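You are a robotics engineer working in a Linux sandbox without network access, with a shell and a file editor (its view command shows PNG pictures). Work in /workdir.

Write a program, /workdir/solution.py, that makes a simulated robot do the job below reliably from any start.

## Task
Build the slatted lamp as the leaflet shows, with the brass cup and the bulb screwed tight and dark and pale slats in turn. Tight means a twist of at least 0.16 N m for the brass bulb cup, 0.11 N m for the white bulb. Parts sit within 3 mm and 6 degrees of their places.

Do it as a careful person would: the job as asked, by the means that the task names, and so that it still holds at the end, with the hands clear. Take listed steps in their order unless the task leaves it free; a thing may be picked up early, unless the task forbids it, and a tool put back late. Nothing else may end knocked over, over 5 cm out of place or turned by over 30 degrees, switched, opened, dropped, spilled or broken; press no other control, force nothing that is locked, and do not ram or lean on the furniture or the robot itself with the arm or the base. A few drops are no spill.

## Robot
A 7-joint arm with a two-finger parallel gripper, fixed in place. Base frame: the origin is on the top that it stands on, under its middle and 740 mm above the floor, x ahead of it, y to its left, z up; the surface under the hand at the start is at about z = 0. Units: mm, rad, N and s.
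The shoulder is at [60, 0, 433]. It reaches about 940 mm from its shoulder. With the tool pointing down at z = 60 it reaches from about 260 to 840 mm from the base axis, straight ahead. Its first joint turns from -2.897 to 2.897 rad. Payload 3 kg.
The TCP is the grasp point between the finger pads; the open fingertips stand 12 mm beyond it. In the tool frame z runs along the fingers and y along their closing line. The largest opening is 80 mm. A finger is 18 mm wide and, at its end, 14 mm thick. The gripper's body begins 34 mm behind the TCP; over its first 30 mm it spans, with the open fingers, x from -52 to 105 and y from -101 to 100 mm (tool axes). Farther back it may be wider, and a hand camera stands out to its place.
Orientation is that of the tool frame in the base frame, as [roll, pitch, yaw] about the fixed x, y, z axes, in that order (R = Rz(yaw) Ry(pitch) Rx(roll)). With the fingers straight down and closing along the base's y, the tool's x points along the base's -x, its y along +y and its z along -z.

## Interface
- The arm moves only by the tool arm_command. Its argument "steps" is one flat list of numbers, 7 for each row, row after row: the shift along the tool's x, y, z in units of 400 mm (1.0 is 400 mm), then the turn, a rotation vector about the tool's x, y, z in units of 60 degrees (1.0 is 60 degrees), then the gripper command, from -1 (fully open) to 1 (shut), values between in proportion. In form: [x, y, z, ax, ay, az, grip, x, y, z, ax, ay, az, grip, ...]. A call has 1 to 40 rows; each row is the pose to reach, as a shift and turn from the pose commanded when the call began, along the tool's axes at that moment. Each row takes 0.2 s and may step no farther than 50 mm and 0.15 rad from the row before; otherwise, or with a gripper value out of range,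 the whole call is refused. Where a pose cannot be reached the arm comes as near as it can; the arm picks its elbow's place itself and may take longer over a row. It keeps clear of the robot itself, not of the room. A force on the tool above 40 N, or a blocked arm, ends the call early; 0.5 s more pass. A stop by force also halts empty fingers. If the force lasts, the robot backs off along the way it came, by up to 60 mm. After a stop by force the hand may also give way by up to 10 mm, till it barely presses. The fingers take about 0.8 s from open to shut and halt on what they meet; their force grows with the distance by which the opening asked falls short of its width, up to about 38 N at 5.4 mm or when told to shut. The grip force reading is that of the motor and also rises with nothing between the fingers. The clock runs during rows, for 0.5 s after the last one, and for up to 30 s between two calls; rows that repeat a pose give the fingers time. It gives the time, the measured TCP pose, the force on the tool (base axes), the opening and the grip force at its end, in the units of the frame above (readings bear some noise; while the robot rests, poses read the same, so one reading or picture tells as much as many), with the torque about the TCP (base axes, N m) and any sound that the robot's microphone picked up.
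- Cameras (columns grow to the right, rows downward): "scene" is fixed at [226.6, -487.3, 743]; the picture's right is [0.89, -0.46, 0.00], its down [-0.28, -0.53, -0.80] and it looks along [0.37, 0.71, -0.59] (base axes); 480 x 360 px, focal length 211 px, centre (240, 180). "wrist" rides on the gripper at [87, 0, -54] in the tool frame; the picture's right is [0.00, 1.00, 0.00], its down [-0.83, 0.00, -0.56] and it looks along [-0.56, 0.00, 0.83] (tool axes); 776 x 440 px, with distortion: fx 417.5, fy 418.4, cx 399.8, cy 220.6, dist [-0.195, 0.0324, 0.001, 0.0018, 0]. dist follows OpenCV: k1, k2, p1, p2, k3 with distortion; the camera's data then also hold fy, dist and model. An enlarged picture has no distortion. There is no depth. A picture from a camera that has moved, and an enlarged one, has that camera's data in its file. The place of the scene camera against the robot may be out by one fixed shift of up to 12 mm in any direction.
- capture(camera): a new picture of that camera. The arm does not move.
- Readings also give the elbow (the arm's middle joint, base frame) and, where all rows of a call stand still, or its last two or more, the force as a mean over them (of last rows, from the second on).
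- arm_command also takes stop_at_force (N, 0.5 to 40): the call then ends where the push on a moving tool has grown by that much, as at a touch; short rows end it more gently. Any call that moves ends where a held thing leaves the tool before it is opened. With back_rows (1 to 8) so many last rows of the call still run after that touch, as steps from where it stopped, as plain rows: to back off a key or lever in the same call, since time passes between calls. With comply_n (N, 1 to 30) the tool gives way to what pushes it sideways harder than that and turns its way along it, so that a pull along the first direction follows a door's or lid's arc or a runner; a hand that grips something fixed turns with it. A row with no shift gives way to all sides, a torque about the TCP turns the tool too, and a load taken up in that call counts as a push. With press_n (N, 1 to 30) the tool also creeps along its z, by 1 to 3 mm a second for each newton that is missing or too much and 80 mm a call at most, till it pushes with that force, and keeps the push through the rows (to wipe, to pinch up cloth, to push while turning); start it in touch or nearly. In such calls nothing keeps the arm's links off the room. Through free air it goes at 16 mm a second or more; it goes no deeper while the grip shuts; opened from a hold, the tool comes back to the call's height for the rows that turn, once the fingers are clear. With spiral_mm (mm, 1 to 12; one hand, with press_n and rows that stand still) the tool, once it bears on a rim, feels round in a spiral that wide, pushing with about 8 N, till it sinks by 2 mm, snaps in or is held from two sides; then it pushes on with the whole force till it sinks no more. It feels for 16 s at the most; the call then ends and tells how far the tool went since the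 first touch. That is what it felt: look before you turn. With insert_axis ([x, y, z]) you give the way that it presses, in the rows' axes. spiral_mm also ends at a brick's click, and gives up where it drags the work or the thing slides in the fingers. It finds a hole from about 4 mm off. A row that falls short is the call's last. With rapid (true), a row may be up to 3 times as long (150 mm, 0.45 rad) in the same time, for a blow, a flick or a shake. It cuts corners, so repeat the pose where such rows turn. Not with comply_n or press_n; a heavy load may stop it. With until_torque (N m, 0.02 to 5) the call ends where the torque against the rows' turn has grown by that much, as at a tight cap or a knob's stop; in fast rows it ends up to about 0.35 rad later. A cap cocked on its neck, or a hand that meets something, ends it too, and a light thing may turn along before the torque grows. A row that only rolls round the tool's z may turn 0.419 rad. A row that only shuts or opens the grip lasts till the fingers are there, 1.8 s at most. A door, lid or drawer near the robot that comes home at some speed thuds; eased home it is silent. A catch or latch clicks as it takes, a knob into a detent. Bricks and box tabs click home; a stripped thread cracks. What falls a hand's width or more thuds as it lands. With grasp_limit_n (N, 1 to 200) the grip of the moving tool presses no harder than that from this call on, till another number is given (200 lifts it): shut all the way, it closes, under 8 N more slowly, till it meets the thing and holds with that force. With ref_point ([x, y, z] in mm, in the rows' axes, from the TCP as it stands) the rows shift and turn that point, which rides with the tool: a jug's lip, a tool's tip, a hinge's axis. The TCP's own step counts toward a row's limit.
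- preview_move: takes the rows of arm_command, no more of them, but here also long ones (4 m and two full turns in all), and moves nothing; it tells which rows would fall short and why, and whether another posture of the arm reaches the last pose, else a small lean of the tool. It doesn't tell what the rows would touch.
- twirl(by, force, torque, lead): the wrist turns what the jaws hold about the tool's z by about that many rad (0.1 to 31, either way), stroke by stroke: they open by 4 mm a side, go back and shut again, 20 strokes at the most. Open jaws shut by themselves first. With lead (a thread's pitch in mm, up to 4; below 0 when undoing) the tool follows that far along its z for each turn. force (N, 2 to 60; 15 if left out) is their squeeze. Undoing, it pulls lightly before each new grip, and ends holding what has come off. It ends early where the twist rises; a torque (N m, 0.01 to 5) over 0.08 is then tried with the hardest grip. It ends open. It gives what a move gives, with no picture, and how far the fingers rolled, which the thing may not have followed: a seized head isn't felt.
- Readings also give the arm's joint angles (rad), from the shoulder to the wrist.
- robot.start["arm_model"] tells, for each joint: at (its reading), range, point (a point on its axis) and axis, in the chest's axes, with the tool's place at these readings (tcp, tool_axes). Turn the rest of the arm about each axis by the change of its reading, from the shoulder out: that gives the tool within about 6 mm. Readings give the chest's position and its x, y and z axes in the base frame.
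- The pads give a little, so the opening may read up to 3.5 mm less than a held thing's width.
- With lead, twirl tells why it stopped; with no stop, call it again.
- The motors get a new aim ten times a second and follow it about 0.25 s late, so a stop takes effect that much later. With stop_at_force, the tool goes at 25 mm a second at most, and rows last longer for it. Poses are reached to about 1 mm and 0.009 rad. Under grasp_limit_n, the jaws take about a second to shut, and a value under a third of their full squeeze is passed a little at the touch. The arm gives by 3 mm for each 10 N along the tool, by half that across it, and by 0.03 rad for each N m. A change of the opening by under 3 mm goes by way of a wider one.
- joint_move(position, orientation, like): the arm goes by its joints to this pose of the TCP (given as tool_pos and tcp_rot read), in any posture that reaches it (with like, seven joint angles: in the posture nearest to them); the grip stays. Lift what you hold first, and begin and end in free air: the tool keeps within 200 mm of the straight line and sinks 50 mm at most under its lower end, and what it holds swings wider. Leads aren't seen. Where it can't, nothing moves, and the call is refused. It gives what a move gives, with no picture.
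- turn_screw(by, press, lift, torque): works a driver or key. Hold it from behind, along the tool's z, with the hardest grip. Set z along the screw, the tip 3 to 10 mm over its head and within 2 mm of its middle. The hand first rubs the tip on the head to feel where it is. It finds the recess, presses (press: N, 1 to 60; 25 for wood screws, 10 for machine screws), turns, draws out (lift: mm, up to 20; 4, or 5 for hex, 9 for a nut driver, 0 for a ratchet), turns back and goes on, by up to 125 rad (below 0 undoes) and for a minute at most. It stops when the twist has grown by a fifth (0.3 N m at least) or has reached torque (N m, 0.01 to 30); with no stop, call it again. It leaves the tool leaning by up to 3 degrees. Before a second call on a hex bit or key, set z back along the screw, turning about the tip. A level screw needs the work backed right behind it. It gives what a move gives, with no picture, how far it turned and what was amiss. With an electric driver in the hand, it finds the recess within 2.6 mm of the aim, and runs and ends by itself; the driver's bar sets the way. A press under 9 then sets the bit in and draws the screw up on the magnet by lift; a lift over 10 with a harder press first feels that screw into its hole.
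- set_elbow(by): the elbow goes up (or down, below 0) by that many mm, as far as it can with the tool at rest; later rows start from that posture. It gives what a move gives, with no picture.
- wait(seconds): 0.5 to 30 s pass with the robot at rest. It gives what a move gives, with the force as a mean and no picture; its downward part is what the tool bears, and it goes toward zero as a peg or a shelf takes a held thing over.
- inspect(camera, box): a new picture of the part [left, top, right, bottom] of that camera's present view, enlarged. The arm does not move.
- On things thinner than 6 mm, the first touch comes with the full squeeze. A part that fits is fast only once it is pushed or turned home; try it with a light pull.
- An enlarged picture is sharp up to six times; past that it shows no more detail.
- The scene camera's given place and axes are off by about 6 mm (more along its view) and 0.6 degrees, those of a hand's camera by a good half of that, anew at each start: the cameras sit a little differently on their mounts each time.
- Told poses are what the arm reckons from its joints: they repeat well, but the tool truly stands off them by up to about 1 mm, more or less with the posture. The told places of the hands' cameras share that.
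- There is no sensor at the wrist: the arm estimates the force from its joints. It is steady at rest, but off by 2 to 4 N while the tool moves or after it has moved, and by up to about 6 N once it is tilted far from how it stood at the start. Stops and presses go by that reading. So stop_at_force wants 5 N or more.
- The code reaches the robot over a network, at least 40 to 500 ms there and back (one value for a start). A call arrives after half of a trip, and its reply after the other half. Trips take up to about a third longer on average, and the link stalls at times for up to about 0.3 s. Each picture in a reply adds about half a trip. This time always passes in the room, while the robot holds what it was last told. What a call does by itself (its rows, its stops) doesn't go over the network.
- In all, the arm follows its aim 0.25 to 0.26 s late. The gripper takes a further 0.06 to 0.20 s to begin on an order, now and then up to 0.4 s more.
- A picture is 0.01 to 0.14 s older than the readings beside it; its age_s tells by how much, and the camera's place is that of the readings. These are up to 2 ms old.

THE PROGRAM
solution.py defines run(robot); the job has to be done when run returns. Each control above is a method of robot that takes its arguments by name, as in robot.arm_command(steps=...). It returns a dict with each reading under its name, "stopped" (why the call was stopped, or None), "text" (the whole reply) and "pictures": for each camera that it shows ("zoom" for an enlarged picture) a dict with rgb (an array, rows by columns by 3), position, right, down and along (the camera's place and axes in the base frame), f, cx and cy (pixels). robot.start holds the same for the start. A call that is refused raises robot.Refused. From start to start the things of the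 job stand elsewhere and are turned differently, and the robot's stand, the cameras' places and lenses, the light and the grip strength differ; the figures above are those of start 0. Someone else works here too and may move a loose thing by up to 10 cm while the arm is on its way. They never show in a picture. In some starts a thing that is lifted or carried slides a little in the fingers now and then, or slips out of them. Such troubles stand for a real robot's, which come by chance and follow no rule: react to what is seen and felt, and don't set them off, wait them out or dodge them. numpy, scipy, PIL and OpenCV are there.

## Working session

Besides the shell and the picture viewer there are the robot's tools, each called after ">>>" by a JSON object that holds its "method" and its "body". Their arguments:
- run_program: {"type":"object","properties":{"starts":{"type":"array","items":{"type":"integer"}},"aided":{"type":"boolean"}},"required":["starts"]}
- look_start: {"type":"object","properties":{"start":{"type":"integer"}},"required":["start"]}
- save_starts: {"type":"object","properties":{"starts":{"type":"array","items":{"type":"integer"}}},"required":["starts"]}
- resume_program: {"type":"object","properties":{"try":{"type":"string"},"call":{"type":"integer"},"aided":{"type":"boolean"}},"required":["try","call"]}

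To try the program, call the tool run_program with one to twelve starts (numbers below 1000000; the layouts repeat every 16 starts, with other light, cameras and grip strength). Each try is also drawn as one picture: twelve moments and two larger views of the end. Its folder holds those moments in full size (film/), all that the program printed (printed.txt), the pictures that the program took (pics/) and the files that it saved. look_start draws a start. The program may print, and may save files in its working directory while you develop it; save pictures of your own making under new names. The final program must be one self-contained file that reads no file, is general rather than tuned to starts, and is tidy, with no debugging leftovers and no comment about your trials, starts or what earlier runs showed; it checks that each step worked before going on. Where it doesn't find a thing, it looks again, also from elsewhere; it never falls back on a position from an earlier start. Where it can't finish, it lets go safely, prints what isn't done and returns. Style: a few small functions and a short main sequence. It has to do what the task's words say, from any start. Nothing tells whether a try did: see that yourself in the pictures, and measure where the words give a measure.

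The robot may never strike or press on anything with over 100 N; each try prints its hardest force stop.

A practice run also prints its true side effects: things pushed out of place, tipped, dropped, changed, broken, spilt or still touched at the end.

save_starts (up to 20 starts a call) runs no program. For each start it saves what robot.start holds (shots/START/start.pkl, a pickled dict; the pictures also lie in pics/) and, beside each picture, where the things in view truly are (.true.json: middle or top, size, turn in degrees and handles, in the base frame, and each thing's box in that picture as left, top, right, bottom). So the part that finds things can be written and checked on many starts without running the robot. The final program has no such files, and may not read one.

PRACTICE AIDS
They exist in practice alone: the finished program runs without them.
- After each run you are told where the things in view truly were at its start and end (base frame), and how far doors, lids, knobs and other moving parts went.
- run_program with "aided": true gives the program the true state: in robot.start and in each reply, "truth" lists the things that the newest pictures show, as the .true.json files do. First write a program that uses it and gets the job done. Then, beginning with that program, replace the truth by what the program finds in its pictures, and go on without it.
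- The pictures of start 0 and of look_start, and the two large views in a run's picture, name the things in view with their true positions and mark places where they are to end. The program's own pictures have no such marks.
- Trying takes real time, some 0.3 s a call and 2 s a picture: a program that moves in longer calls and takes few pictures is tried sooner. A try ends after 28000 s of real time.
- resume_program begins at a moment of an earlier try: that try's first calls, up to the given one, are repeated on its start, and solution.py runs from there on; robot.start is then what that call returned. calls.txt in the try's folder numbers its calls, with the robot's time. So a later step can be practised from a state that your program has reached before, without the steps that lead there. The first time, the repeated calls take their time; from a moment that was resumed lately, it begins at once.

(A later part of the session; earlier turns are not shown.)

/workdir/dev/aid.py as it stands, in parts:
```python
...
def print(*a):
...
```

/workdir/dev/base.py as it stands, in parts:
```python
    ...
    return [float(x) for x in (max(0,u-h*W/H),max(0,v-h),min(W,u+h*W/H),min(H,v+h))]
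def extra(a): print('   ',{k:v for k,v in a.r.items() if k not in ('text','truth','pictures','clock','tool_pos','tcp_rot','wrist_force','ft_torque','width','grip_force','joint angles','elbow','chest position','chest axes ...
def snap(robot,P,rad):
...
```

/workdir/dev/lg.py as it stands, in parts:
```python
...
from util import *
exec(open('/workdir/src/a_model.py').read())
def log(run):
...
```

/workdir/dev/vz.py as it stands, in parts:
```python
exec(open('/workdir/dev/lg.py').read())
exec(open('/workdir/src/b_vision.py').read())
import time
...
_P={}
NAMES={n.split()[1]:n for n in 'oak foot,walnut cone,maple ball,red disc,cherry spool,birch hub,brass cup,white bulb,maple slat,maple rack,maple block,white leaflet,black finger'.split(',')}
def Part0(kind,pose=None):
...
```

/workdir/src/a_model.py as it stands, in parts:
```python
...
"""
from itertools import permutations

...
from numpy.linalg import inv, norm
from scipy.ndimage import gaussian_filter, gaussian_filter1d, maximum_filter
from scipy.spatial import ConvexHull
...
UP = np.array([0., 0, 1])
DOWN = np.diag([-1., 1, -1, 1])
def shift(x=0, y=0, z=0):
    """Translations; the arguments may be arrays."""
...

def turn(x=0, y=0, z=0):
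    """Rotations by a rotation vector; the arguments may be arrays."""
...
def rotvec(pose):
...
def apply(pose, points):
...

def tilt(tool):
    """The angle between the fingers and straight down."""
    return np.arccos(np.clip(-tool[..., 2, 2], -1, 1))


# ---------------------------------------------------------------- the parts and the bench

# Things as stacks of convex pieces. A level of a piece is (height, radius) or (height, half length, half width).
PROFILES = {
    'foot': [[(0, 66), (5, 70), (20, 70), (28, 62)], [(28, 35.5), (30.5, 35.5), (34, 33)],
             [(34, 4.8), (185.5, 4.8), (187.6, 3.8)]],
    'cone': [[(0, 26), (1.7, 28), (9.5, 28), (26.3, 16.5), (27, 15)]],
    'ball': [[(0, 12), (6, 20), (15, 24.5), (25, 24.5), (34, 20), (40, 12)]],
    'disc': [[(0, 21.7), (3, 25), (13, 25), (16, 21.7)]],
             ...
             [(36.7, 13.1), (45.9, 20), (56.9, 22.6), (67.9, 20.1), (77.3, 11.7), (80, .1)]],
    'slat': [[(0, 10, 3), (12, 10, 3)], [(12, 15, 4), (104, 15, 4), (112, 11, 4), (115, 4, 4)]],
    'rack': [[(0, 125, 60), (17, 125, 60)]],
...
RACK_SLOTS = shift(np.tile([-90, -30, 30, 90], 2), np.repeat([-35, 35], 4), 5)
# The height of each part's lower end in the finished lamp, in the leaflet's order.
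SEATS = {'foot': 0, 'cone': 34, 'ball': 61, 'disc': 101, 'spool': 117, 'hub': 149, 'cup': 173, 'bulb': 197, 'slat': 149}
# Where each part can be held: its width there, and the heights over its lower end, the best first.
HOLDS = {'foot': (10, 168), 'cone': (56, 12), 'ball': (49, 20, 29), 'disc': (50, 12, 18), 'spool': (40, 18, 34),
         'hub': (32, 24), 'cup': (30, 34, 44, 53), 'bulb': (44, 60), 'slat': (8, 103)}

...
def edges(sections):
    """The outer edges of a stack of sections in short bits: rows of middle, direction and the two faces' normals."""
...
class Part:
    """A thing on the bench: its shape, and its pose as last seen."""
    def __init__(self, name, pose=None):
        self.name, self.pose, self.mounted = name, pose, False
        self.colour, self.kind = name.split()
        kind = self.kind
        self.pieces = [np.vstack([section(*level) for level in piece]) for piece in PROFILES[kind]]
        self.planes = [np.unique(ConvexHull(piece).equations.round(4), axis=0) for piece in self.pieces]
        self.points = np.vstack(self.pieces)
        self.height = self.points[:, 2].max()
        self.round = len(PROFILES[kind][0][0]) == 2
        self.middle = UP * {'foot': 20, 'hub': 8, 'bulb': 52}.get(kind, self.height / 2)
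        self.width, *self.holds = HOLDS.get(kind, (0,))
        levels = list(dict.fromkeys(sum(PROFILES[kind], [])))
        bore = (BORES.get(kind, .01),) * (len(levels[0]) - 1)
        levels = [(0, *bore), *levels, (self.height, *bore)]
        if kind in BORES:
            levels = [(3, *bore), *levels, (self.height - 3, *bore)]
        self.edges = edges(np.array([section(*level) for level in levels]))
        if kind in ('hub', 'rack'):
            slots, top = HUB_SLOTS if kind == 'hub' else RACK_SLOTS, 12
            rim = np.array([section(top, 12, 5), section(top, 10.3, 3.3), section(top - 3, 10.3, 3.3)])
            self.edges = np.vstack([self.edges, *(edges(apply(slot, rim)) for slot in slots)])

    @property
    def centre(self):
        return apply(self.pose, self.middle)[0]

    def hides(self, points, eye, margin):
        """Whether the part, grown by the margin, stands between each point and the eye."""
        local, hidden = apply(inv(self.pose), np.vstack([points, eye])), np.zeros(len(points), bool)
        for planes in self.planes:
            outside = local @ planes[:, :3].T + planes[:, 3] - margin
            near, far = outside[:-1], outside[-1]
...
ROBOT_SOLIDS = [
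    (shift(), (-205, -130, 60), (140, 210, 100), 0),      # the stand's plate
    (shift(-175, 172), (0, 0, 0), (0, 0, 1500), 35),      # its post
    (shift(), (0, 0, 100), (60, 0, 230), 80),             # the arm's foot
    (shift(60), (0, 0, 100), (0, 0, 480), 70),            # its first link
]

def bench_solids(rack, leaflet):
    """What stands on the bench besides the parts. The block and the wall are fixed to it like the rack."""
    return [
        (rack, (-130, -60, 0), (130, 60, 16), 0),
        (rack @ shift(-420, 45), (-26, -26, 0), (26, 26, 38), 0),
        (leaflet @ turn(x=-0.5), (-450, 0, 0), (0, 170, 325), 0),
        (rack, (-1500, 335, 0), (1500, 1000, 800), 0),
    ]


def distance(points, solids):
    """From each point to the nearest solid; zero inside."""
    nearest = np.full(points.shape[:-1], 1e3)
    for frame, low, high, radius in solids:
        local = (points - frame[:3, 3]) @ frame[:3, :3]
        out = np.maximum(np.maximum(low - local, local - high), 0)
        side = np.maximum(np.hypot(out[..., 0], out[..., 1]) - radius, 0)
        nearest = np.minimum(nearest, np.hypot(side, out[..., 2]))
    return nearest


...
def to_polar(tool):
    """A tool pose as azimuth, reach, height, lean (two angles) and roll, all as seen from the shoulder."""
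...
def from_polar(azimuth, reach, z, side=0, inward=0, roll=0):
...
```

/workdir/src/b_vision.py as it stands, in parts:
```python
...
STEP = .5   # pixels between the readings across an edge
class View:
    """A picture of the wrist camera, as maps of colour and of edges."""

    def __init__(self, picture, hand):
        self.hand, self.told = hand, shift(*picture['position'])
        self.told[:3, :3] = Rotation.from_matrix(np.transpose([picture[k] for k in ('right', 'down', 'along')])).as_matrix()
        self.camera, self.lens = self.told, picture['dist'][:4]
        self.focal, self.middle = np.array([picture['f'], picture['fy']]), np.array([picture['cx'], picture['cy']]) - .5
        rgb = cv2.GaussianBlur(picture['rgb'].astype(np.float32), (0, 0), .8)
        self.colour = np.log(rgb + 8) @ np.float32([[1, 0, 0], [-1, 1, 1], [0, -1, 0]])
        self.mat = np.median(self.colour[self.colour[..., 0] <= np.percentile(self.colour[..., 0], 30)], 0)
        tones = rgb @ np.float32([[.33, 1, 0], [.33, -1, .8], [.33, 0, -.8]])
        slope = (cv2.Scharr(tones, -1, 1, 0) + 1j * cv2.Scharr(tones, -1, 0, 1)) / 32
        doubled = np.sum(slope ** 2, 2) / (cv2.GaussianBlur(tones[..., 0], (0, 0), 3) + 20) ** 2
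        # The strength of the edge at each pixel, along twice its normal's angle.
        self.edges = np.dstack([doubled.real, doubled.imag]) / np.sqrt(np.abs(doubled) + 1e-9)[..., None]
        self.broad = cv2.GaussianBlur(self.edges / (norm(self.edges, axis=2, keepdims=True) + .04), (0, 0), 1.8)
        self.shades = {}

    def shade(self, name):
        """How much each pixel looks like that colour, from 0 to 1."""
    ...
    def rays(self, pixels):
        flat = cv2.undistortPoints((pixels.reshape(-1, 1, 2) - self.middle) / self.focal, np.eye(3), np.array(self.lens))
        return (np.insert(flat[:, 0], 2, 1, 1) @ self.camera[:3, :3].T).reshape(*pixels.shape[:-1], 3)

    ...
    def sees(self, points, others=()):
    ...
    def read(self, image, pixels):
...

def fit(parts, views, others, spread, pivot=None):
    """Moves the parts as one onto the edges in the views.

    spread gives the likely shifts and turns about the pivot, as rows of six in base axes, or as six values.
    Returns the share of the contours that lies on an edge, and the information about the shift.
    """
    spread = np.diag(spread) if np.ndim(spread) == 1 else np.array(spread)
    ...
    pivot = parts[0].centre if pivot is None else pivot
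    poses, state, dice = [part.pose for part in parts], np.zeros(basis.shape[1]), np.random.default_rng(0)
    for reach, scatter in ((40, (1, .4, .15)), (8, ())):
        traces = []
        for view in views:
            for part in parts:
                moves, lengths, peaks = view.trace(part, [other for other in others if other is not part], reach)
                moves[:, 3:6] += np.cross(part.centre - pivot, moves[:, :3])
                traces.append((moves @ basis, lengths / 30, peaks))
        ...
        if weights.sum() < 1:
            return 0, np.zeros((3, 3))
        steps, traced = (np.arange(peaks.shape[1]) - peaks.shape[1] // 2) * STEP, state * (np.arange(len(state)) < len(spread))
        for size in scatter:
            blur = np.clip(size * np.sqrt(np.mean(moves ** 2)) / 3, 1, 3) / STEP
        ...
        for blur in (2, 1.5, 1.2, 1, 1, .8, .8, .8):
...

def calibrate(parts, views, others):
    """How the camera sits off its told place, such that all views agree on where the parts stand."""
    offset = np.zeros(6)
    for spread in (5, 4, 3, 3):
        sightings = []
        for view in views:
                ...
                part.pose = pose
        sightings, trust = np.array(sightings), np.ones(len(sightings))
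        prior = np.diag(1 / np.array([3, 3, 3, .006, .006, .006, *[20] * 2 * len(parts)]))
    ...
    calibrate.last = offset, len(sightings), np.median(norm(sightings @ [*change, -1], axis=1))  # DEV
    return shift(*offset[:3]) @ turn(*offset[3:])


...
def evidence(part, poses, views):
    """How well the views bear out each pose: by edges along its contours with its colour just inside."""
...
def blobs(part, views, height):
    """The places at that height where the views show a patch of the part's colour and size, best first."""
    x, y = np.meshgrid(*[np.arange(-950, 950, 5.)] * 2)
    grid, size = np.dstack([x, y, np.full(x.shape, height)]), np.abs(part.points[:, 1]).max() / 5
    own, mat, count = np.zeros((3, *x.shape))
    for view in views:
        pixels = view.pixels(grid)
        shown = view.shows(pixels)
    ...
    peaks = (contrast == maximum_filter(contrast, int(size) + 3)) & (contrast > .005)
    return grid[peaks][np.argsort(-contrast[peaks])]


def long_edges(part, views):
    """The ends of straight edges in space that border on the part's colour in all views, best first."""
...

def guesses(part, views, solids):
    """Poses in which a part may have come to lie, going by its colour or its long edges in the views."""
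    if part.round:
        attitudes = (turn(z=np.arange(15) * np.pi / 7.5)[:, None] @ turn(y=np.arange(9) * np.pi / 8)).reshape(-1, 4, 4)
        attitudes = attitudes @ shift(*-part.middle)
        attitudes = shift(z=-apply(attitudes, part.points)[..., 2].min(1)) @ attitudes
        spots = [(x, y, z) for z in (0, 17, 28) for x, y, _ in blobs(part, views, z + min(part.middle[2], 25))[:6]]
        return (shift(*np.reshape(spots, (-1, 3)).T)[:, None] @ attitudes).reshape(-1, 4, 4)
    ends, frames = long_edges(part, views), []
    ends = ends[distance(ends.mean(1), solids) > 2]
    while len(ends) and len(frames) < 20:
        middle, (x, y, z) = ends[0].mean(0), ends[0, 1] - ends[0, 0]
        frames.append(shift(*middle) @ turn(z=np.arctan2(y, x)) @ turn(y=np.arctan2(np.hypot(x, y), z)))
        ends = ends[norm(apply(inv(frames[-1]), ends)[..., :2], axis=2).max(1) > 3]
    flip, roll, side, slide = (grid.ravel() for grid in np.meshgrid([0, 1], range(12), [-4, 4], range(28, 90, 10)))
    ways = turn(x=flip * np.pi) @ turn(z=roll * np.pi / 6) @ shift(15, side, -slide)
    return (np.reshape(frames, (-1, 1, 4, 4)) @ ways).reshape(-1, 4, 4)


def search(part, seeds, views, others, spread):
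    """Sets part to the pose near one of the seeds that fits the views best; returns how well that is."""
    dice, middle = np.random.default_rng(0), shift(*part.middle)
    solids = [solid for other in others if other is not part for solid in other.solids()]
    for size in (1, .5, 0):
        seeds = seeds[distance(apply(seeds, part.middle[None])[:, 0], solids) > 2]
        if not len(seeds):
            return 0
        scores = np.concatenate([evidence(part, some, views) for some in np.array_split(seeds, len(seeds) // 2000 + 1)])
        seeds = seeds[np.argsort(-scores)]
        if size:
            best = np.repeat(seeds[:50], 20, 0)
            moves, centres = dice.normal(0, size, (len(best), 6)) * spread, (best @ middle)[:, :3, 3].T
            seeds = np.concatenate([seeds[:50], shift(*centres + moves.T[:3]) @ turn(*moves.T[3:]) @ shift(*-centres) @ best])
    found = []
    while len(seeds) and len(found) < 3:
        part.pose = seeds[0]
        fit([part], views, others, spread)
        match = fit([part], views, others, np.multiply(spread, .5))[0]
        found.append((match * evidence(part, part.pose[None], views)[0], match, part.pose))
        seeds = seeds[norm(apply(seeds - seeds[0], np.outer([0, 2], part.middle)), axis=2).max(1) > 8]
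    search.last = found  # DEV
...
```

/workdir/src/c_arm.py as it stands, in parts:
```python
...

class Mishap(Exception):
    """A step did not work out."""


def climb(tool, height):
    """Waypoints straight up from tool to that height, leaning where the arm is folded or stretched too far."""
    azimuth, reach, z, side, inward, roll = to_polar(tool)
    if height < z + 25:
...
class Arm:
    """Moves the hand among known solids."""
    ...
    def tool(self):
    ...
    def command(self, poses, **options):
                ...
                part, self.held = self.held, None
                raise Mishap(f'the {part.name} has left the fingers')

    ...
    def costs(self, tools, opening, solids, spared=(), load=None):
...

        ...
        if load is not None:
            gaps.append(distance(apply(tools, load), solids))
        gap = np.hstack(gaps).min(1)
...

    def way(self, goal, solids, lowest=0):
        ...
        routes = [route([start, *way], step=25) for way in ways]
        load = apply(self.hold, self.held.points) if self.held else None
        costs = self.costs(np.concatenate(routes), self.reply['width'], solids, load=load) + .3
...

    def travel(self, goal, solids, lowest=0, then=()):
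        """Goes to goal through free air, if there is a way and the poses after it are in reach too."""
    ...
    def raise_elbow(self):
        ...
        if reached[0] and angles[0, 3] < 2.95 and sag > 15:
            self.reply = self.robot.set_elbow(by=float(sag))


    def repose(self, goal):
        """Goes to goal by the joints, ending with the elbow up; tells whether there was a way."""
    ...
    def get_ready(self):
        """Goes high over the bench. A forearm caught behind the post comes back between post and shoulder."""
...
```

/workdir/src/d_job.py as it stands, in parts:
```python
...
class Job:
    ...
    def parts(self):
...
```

View /workdir/dev/s.png

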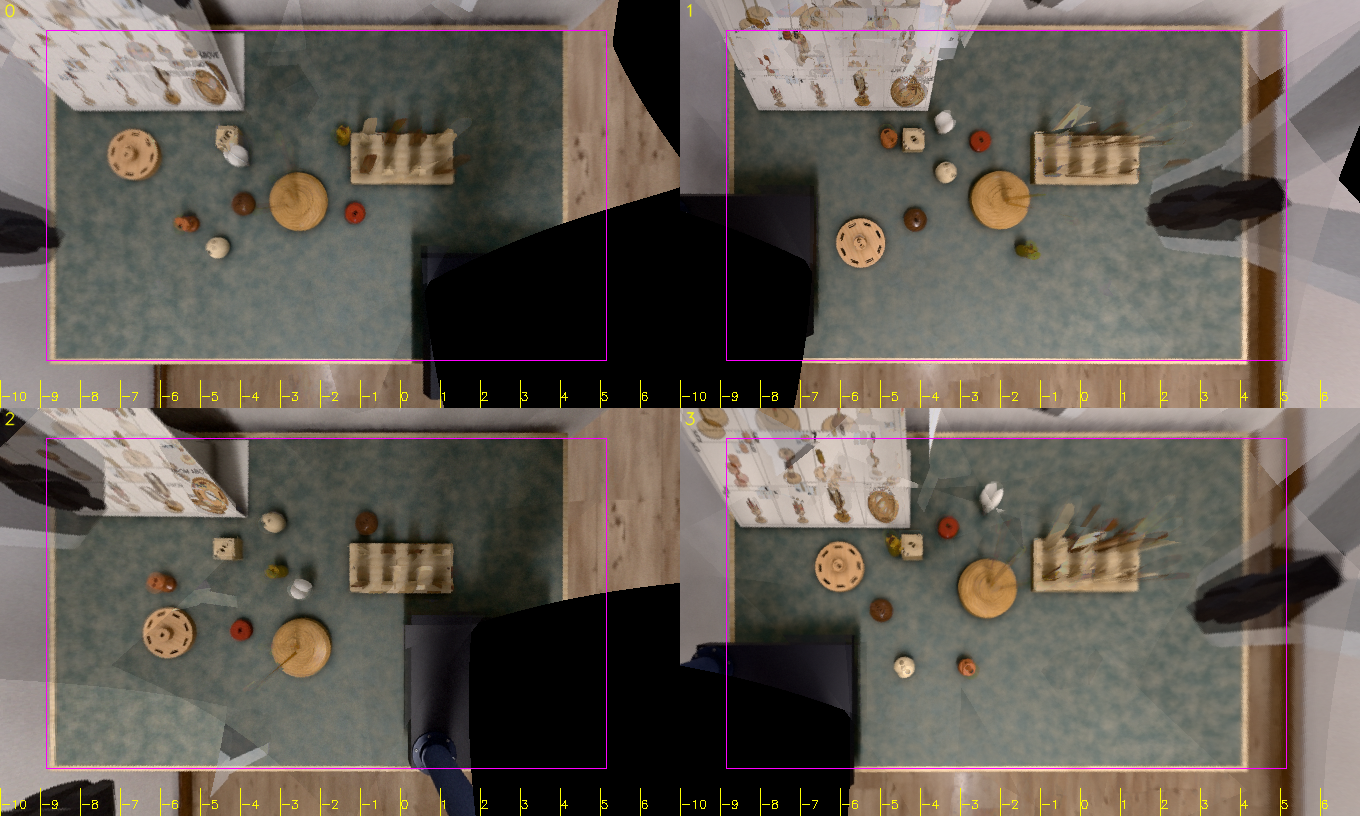

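```bash
cd /workdir && cp -r src src_old && python3 - <<'E'
s=open('src/a_model.py').read()
a=s.index("def bench_solids("); b=s.index("def distance(")
s=s[:a]+s[b:]
s=s.replace('''def tilt(tool):
    """The angle between the fingers and straight down."""
    return np.arccos(np.clip(-tool[..., 2, 2], -1, 1))
''','''def tilt(tool):
    """The angle between the fingers and straight down."""
    return np.arccos(np.clip(-tool[..., 2, 2], -1, 1))


def levelled(pose):
    """The pose turned about its y till its z is as near to straight up as it gets."""
    return pose @ turn(y=np.arctan2(pose[..., 2, 0], pose[..., 2, 2]))


def grid(*axes):
    return [values.ravel() for values in np.meshgrid(*axes)]
''')
s=s.replace("""# The height of each part's lower end in the finished lamp, in the leaflet's order.
""","""MAT = np.array([(-865, -495), (405, 325)])   # two corners of the bench's mat, in the rack's frame
ORDER = ['oak foot', 'walnut cone', 'maple ball', 'red disc', 'cherry spool', 'birch hub', 'brass cup', 'white bulb',
         *['walnut slat'] * 4, *['maple slat'] * 4]
# The height of each part's lower end in the finished lamp.
""")
s=s.replace("""'hub': (32, 24), 'cup': (30, 34, 44, 53), 'bulb': (44, 60), 'slat': (8, 103)}""","""'hub': (32, 24), 'cup': (30, 34, 44, 53), 'bulb': (44, 59), 'slat': (8, 102)}
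THREADS = {'cup': (5, 1.5, .25), 'bulb': (8, 2.8, .17)}   # length, pitch, and the twist that makes it tight (N m)""")
s=s.replace("'slat': [[(0, 10, 3)","'slat': [[(0, 10, 3)")
open('src/a_model.py','w').write(s)

s=open('src/b_vision.py').read()
a=s.index("def fit("); b=s.index("    poses, state, dice =")
s=s[:a]+'''def fit(parts, views, others, spread, frame=None):
    """Moves the parts as one onto the edges in the views.

    spread gives the likely shifts and turns in the frame, which is the first part's own if left out.
    Returns the share of the contours that lies on an edge, and the covariance of the shift.
    """
    frame = parts[0].pose @ shift(*parts[0].middle) if frame is None else frame
    pivot, spread = frame[:3, 3], np.array([*spread, .5])
    basis = (block_diag(frame[:3, :3], frame[:3, :3], 1) * spread)[:, spread > 0]
'''+s[b:]
s=s.replace("""            return 0, np.zeros((3, 3))
        steps, traced = (np.arange(peaks.shape[1]) - peaks.shape[1] // 2) * STEP, state * (np.arange(len(state)) < len(spread))
""","""            return 0, None
        steps, traced = (np.arange(peaks.shape[1]) - peaks.shape[1] // 2) * STEP, np.append(state[:-1], 0)
""")
s=s.replace("""def calibrate(parts, views, others):
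    \"\"\"How the camera sits off its told place, such that all views agree on where the parts stand.\"\"\"
    offset = np.zeros(6)
    for spread in (5, 4, 3, 3):
""","""def calibrate(parts, views, others, correction):
    \"\"\"Refines how the camera sits off its told place, such that all views agree on where the parts stand.\"\"\"
    offset = np.append(correction[:3, 3], rotvec(correction))
    for spread in (5, 4, 3):
""")
s=s.replace("sightings, trust = np.array(sightings), np.ones(len(sightings))","sightings, trust = np.reshape(sightings, (-1, 3, 7 + 2 * len(parts))), np.ones(len(sightings))")
a=s.index("def guesses("); 
s=s[:a]+'''def guesses(part, views, solids):
    """Poses in which a part may have come to lie, going by its colour or by its long edges in the views."""
    if part.round:
        yaw, pitch = grid(np.arange(15) * np.pi / 7.5, np.arange(9) * np.pi / 8)
        spots = np.vstack([blobs(part, views, height)[:6] for height in (12, 25, 38, 52)])
        poses = shift(*spots.T)[:, None] @ turn(z=yaw) @ turn(y=pitch) @ shift(*-part.middle)
        return poses.reshape(-1, 4, 4)
    ends, frames = long_edges(part, views), []
    ends = ends[distance(ends.mean(1), solids) > 0]
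    while len(ends) and len(frames) < 25:
        middle, (x, y, z) = ends[0].mean(0), ends[0, 1] - ends[0, 0]
        frames.append(shift(*middle) @ turn(z=np.arctan2(y, x)) @ turn(y=np.arctan2(np.hypot(x, y), z)))
        ends = ends[norm(apply(inv(frames[-1]), ends)[..., :2], axis=2).max(1) > 3]
    flip, roll, side, slide = grid([0, np.pi], np.arange(12) * np.pi / 6, [-4, 4], range(28, 90, 10))
    return (np.reshape(frames, (-1, 1, 4, 4)) @ turn(x=flip) @ turn(z=roll) @ shift(15, side, -slide)).reshape(-1, 4, 4)


def search(part, seeds, views, others, spread, allowed):
    """The allowed pose near one of the seeds that fits the views best, as (score, pose)."""
    dice, middle, found = np.random.default_rng(0), shift(*part.middle), [(0, None)]
    for size in (1, .5, 0):
        seeds = seeds[allowed(part, seeds)]
        if not len(seeds):
            return found[0]
        scores = [evidence(part, some, views) for some in np.array_split(seeds, len(seeds) // 2000 + 1)]
        seeds = seeds[np.argsort(-np.concatenate(scores))]
        if size:
            moves = (dice.normal(0, size, (20, 6)) * spread).T
            near = seeds[:50, None] @ middle @ shift(*moves[:3]) @ turn(*moves[3:]) @ inv(middle)
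            seeds = np.concatenate([seeds[:50], *near])
    trial = copy(part)
    for _ in range(3):
        if len(seeds):
            trial.pose = seeds[0]
            fit([trial], views, others, spread)
            match = fit([trial], views, others, np.multiply(spread, .5))[0]
            if allowed(part, trial.pose[None])[0]:
                found.append((match ** 3 * evidence(part, trial.pose[None], views)[0], trial.pose))
            seeds = seeds[norm(apply(seeds - seeds[0], np.outer([0, 2], part.middle)), axis=2).max(1) > 8]
    return max(found, key=lambda entry: entry[0])
'''
s=s.replace("""    def __init__(self, picture, hand):
        self.hand, self.told = hand, shift(*picture['position'])""","""    def __init__(self, picture, hand, correction):
        self.hand, self.told = hand, shift(*picture['position'])""").replace("self.camera, self.lens = self.told, picture['dist'][:4]","self.camera, self.lens = self.told @ correction, np.array(picture['dist'][:4])").replace("np.array(self.lens)","self.lens")
s=s.replace("""    return shift(*offset[:3]) @ turn(*offset[3:])
""","""    for view in views:
        view.camera = view.told @ shift(*offset[:3]) @ turn(*offset[3:])
    return shift(*offset[:3]) @ turn(*offset[3:])
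""")
s=s.replace("""    x, y = np.meshgrid(*[np.arange(-950, 950, 5.)] * 2)
    grid, size = np.dstack([x, y, np.full(x.shape, height)]), np.abs(part.points[:, 1]).max() / 5
""","""    x, y = np.meshgrid(*[np.arange(-950, 950, 5.)] * 2)
    places, size = np.dstack([x, y, np.full(x.shape, height)]), np.abs(part.points[:, 1]).max() / 5
""").replace("pixels = view.pixels(grid)","pixels = view.pixels(places)").replace("return grid[peaks]","return places[peaks]")
open('src/b_vision.py','w').write(s)
s=open('src/a_model.py').read()
s=s.replace("from itertools import","from copy import copy\nfrom itertools import").replace("from scipy.ndimage","from scipy.linalg import block_diag\nfrom scipy.ndimage")
open('src/a_model.py','w').write(s)

s=open('src/c_arm.py').read()
s=s.replace('''class Mishap(Exception):
    """A step did not work out."""
''','''class Mishap(Exception):
    """A step did not work out. The stray part, if one is given, is no longer where it was thought to be."""

    def __init__(self, text, stray=None):
        super().__init__(text)
        self.stray = stray
''').replace("raise Mishap(f'the {part.name} has left the fingers')","raise Mishap(f'the {part.name} has left the fingers', part)")
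s=s.replace("self.reply = self.robot.set_elbow(by=float(sag))\n\n\n","self.reply = self.robot.set_elbow(by=float(sag))\n\n")
s=s.replace("load = apply(self.hold, self.held.points) if self.held else None","load = apply(self.hold, self.held.skin) if self.held else None")
s=s.replace("gaps.append(distance(apply(tools, load), solids))","gaps += [distance(apply(tools, load), solids), apply(tools, load)[..., 2]]")
open('src/c_arm.py','w').write('\n\n'+s)
s=open('src/a_model.py').read()
s=s.replace("""    @property
    def centre(self):""","""        self.skin = self.edges[np.linspace(0, len(self.edges) - 1, 150).astype(int), 0]

    @property
    def centre(self):""").replace("for slot in slots)])\n\n        self.skin","for slot in slots)])\n        self.skin")
open('src/a_model.py','w').write(s)
E
cat > src/d_bench.py <<'E'


# ---------------------------------------------------------------- keeping track of things

SLIDE = (4, 4, 0, 0, 0, .03)            # how far off a thing that stands on the bench may be from a guess
TUMBLE = (3, 3, 4, .08, .08, .12)       # and one that has fallen
SETTLED = (2.5, 2.5, .3, .006, .006, .02)
FOUND = .06                             # the least score of a true find


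class Bench:
    """The workplace as last seen, and the ways to look at it."""

    def __init__(self, robot):
        self.robot, self.arm, self.correction = robot, Arm(robot), shift()
        self.parts = [Part(name) for name in ORDER]
        self.foot, *_, self.hub, self.cup, self.bulb = self.parts[:8]
        self.slats, self.finger = self.parts[8:], Part('black finger')
        self.rack, self.block, self.leaflet = Part('wooden rack'), Part('maple block'), Part('white leaflet')
        self.foot.mounted, self.foot.seat = True, shift()

    def things(self, *but):
        things = [*self.parts, self.rack, self.block, self.leaflet]
        return [thing for thing in things if thing.pose is not None and thing not in but]

    def lamp(self):
        return [part for part in self.parts if part.mounted]

    def solids(self, *but):
        solids = ROBOT_SOLIDS + [solid for thing in self.things(self.arm.held, *but) for solid in thing.solids()]
        if self.rack.pose is not None:
            solids.append((self.rack.pose, (-1500, MAT[1, 1] + 10, 0), (1500, 1000, 800), 0))   # the wall
        if self.leaflet.pose is not None:
            solids.append((self.leaflet.pose, (-225, 0, 0), (225, 170, 305), 0))                # its stand
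        return solids

    def on_mat(self, points, margin):
        local = apply(inv(self.rack.pose), points)[..., :2]
        return ((local > MAT[0] + margin) & (local < MAT[1] - margin)).all(-1)

    def allowed(self, part, poses):
        """Which poses put part on the bench and not inside another thing."""
        axis = apply(poses, np.outer([.3, .5, .7], UP) * min(part.height, 2 * part.middle[2]))
        others = self.things(*self.lamp()) if part is self.foot else self.things(part)
        free = (distance(axis, [solid for other in others for solid in other.solids()]) > 1.5).all(1)
        free &= apply(poses, part.skin[::3])[..., 2].min(1) > -7
        return free & (self.rack.pose is None or self.on_mat(axis, 5).all(1))

    # ---- taking pictures

    def view(self):
        hand = [copy(self.finger), copy(self.finger)]
        for finger, side in zip(hand, (0, np.pi)):
            finger.pose = self.arm.tool @ turn(z=side) @ shift(0, self.arm.reply['width'] / 2 + 9.5) @ turn(x=.13)
        return View(self.robot.capture(camera='wrist')['pictures']['wrist'], hand, self.correction)

    def overview(self, azimuth):
        """Views of the bench from high up, to both sides of that azimuth."""
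        stations = [(.75, 0), (.45, -1.5), (0, 0), (-.45, 1.5), (-.75, 0)]
        return [self.view() for swing, roll in stations if self.arm.travel(
            from_polar(np.clip(azimuth + swing, -1.9, 1.9), 360, 450, roll=roll), self.solids(), 420)]

    def look_round(self, spot, height=15):
        """Views of a spot from nearby, from four directions as different as the room allows."""
        arm, views = self.arm, []
        yaw, lean = grid(np.arange(12) * np.pi / 6, [-.25, 0, .15, .3, .6])
        tools = shift(*spot[:2], height) @ turn(z=yaw) @ turn(y=lean) @ DOWN @ shift(126, 0, -261)
        costs, sights = arm.costs(tools, 40, self.solids()), tools[:, :3, :3] @ [-.56, 0, .83]
        while len(views) < 4 and np.isfinite(costs).any():
            rolls = np.abs([to_polar(tool)[5] - to_polar(arm.tool)[5] for tool in tools])
            best = np.argmin(costs + .5 * rolls)
            if arm.travel(tools[best], self.solids(), tools[best, 2, 3]):
                views.append(self.view())
                costs += 12 * np.maximum(0, .7 - norm(sights - sights[best], axis=1))
            costs[best] = np.inf
        return views

    # ---- finding things

    def locate(self, part, seeds, views, spread):
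        """Searches the views for part near the seeds; returns the score of the best find."""
        others = self.things(*self.lamp()) if part is self.foot else self.things(part)
        score, pose = search(part, seeds.reshape(-1, 4, 4), views, others, spread, self.allowed)
        print('   locate', part.name, round(score, 3), pose is not None and (pose[:3, 3], np.degrees(np.arccos(pose[2, 2]))))  # DEV
        part.pose = pose if score > FOUND else None
        return score

    def locate_standing(self, part, views):
        spots = blobs(part, views, part.middle[2])[:12]
        x, y, yaw = grid([-6, 0, 6], [-6, 0, 6], np.arange(6 if part is self.hub else 1) * np.pi / 24)
        self.locate(part, shift(*spots.T[:2])[:, None] @ shift(x, y) @ turn(z=yaw), views, SLIDE)

    def locate_fallen(self, part, views):
        """Searches for part in any attitude, and tries the best find end for end too."""
        seeds = guesses(part, views, self.solids(self.rack)) if len(views) > 1 else np.zeros((0, 4, 4))
        score, pose = self.locate(part, seeds, views, TUMBLE), part.pose
        if pose is None:
            return
        if self.locate(part, pose @ shift(z=part.height + np.arange(-8, 9, 4)) @ turn(x=np.pi), views, TUMBLE) < score:
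            part.pose = pose
        if part.kind in ('ball', 'disc', 'spool') and part.pose[2, 2] < 0:
            part.pose = part.pose @ shift(z=part.height) @ turn(x=np.pi)
        centre, axis = part.centre, part.pose[:3, 2]
        if part.round and axis[2] > .99:
            part.pose = shift(*centre) @ turn(*np.cross(axis, UP)) @ shift(*-centre) @ part.pose
        elif part.round:
            part.pose = part.pose @ turn(z=np.arctan2(part.pose[2, 1], part.pose[2, 0]))
        lowest = apply(part.pose, part.points)[:, 2].min()
        part.pose = shift(z=-lowest * (lowest < 3)) @ part.pose

    def locate_rack(self, views):
        """Finds the rack with its slats, and the block, which is fixed to the bench like the rack."""
        spots = blobs(self.rack, views, 35)
        spots = spots[distance(spots, self.solids()) > 30][:5]
        x, y, yaw = grid(np.arange(-96, 97, 12), np.arange(-30, 31, 10), np.arange(30) * np.pi / 30)
        self.locate(self.rack, shift(*spots.T[:2])[:, None] @ turn(z=yaw) @ shift(x, y), views, (6, 6, 0, 0, 0, .05))
        if self.rack.pose is None:
            return
        pose = self.rack.pose @ turn(z=np.pi * (inv(self.rack.pose)[1, 3] > 0))
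        self.rack.pose, self.block.pose = pose, pose @ shift(-420, 45)
        for slat, slot in zip(self.slats, pose @ RACK_SLOTS):
            slat.pose = slot
        darkness = []
        for slat in self.slats:
            points = apply(slat.pose, np.outer(range(50, 111, 10), UP))
            pixels = [(view, view.pixels(points[view.sees(points, self.things(slat))])) for view in views]
            darkness.append(np.mean(np.concatenate(
                [view.read(view.shade('walnut') - view.shade('maple'), some) for view, some in pixels] + [[0]])))
        for slat, slot in zip(self.slats, np.argsort(darkness)[::-1]):
            slat.pose = pose @ RACK_SLOTS[slot]
        print('   darkness', np.round(darkness, 2))  # DEV

    def survey(self):
        """Finds everything on the bench, and learns how the camera sits on the hand."""
        self.arm.get_ready()
        azimuth, views, rounds = np.clip(to_polar(self.arm.tool)[0], -.9, .9), [], self.parts[:8]
        for swing in (0, .6, -.6):
            views += self.overview(azimuth + swing)
            rough = [Part(part.name, shift(*spot[:2])) for part in rounds for spot in blobs(part, views, part.middle[2])[:1]]
            self.correction = calibrate(rough, views, [], self.correction)
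            for part in (self.foot, self.hub, self.rack, *rounds):
                if part.pose is None:
                    self.locate_rack(views) if part is self.rack else self.locate_standing(part, views)
            if self.rack.pose is not None and self.leaflet.pose is None:
                x, y, yaw = grid(np.arange(-760, 200, 16), np.arange(0, 220, 8), np.arange(-5, 6) / 25)
                seeds = self.rack.pose @ shift(x, y, 2) @ turn(z=yaw) @ turn(x=-np.pi / 6)
                self.locate(self.leaflet, seeds, views, (9, 3, 3, .003, .015, .02))
            missing = [thing for thing in (self.rack, *rounds, self.leaflet) if thing.pose is None]
            if not missing:
                break
        if missing and missing[0] is not self.leaflet:
            raise Mishap(f'the {missing[0].name} is nowhere to be seen')
        near = self.look_round(self.foot.centre)
        self.correction = calibrate(rounds, views + near, self.things(), self.correction)
        fit([self.rack, self.block, *self.slats], views + near, self.things(), (2, 2, 0, 0, 0, .01))
        self.take_stock(near)

    def find(self, part):
        """Looks for part round its last place, then all over the bench; a far find is confirmed from nearby."""
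        spot, locate = part.centre, self.locate_standing if part is self.foot else self.locate_fallen
        for swing in (0, .5, -.5, .25):
            part.pose = None
            views = self.look_round(spot, 75 if part is self.foot else 15)
            locate(part, views)
            if part.pose is not None and norm((part.centre - spot)[:2]) < 110:
                self.set_lamp()
                return views
            if part.pose is None:
                locate(part, self.overview(np.arctan2(spot[1], spot[0] - 60) + swing))
            spot = spot if part.pose is None else part.centre
        if part.pose is None:
            raise Mishap(f'the {part.name} is nowhere to be seen')
        return []

    def take_stock(self, views):
        """Checks the foot and the loose parts that the views show well, and finds those that have moved."""
        strays = []
        for part in self.parts:
            if (part is self.foot or not part.mounted) and part is not self.arm.held:
                showing = [view for view in views if view.sees(apply(part.pose, part.skin), self.things(part)).mean() > .4]
                if len(showing) > 1 and fit([copy(part)], showing, self.things(part), SETTLED)[0] < .55:
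                    strays.append(part)
        for part in strays:
            print(f'the {part.name} is not where it was')
            self.find(part)

    def set_lamp(self):
        for part in self.lamp():
            part.pose = self.foot.pose @ part.seat

    # ---- looking again at what is known

    def look_at(self, part):
        """Refines the pose of a part that is about to be taken, and makes sure that it is at rest."""
        for _ in range(3):
            before, centre = part.pose, part.centre
            match = fit([part], [self.view()], self.things(), SETTLED, shift(*centre))[0]
            print('   look', part.name, round(match, 2), part.centre - centre)  # DEV
            if match < .6:
                break
            if norm(part.centre - centre) < 2:
                return self.set_lamp()
        part.pose = before
        raise Mishap(f'the {part.name} is not where it was', part)

    def look_in_hand(self, view):
        """Refines how the held part sits in the fingers; it may have slid or swung."""
        arm, part = self.arm, self.arm.held
        for spread in ((.5, .1, 2, 0, .008, 0), (3, .1, 7, 0, .1, 0)):
            trial = copy(part)
            match = fit([trial], [view], self.things(part), spread, levelled(arm.tool))[0]
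            print('   hand', part.name, round(match, 2), (trial.centre - part.centre) @ levelled(arm.tool)[:3, :3], np.degrees(rotvec(trial.pose @ inv(part.pose))))  # DEV
            if match > .6:
                part.pose, arm.hold = trial.pose, inv(arm.tool) @ trial.pose
                return

    def look_at_lamp(self, view, *group):
        """Refines the lamp's pose, and then that of a group of its parts, which have some play."""
        before = self.foot.pose
        match = fit(self.lamp(), [view], self.things(), (3, 3, 0, 0, 0, .02))[0]
        print('   lamp', round(match, 2), (self.foot.pose - before)[:2, 3])  # DEV
        if match < .5 or norm((self.foot.pose - before)[:2, 3]) > 9:
            self.foot.pose = before
            self.set_lamp()
            raise Mishap('the lamp is not where it was', self.foot)
        centre = group[0].centre  # DEV
        match = fit(group, [view], self.things(), (.7, .7, 0, 0, 0, .02))[0]
        print('   base', round(match, 2), group[0].centre - centre)  # DEV
        for part in self.lamp():
            part.seat = inv(self.foot.pose) @ part.pose
        return norm((self.foot.pose - before)[:2, 3])
E
```

```text
(no output)
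```

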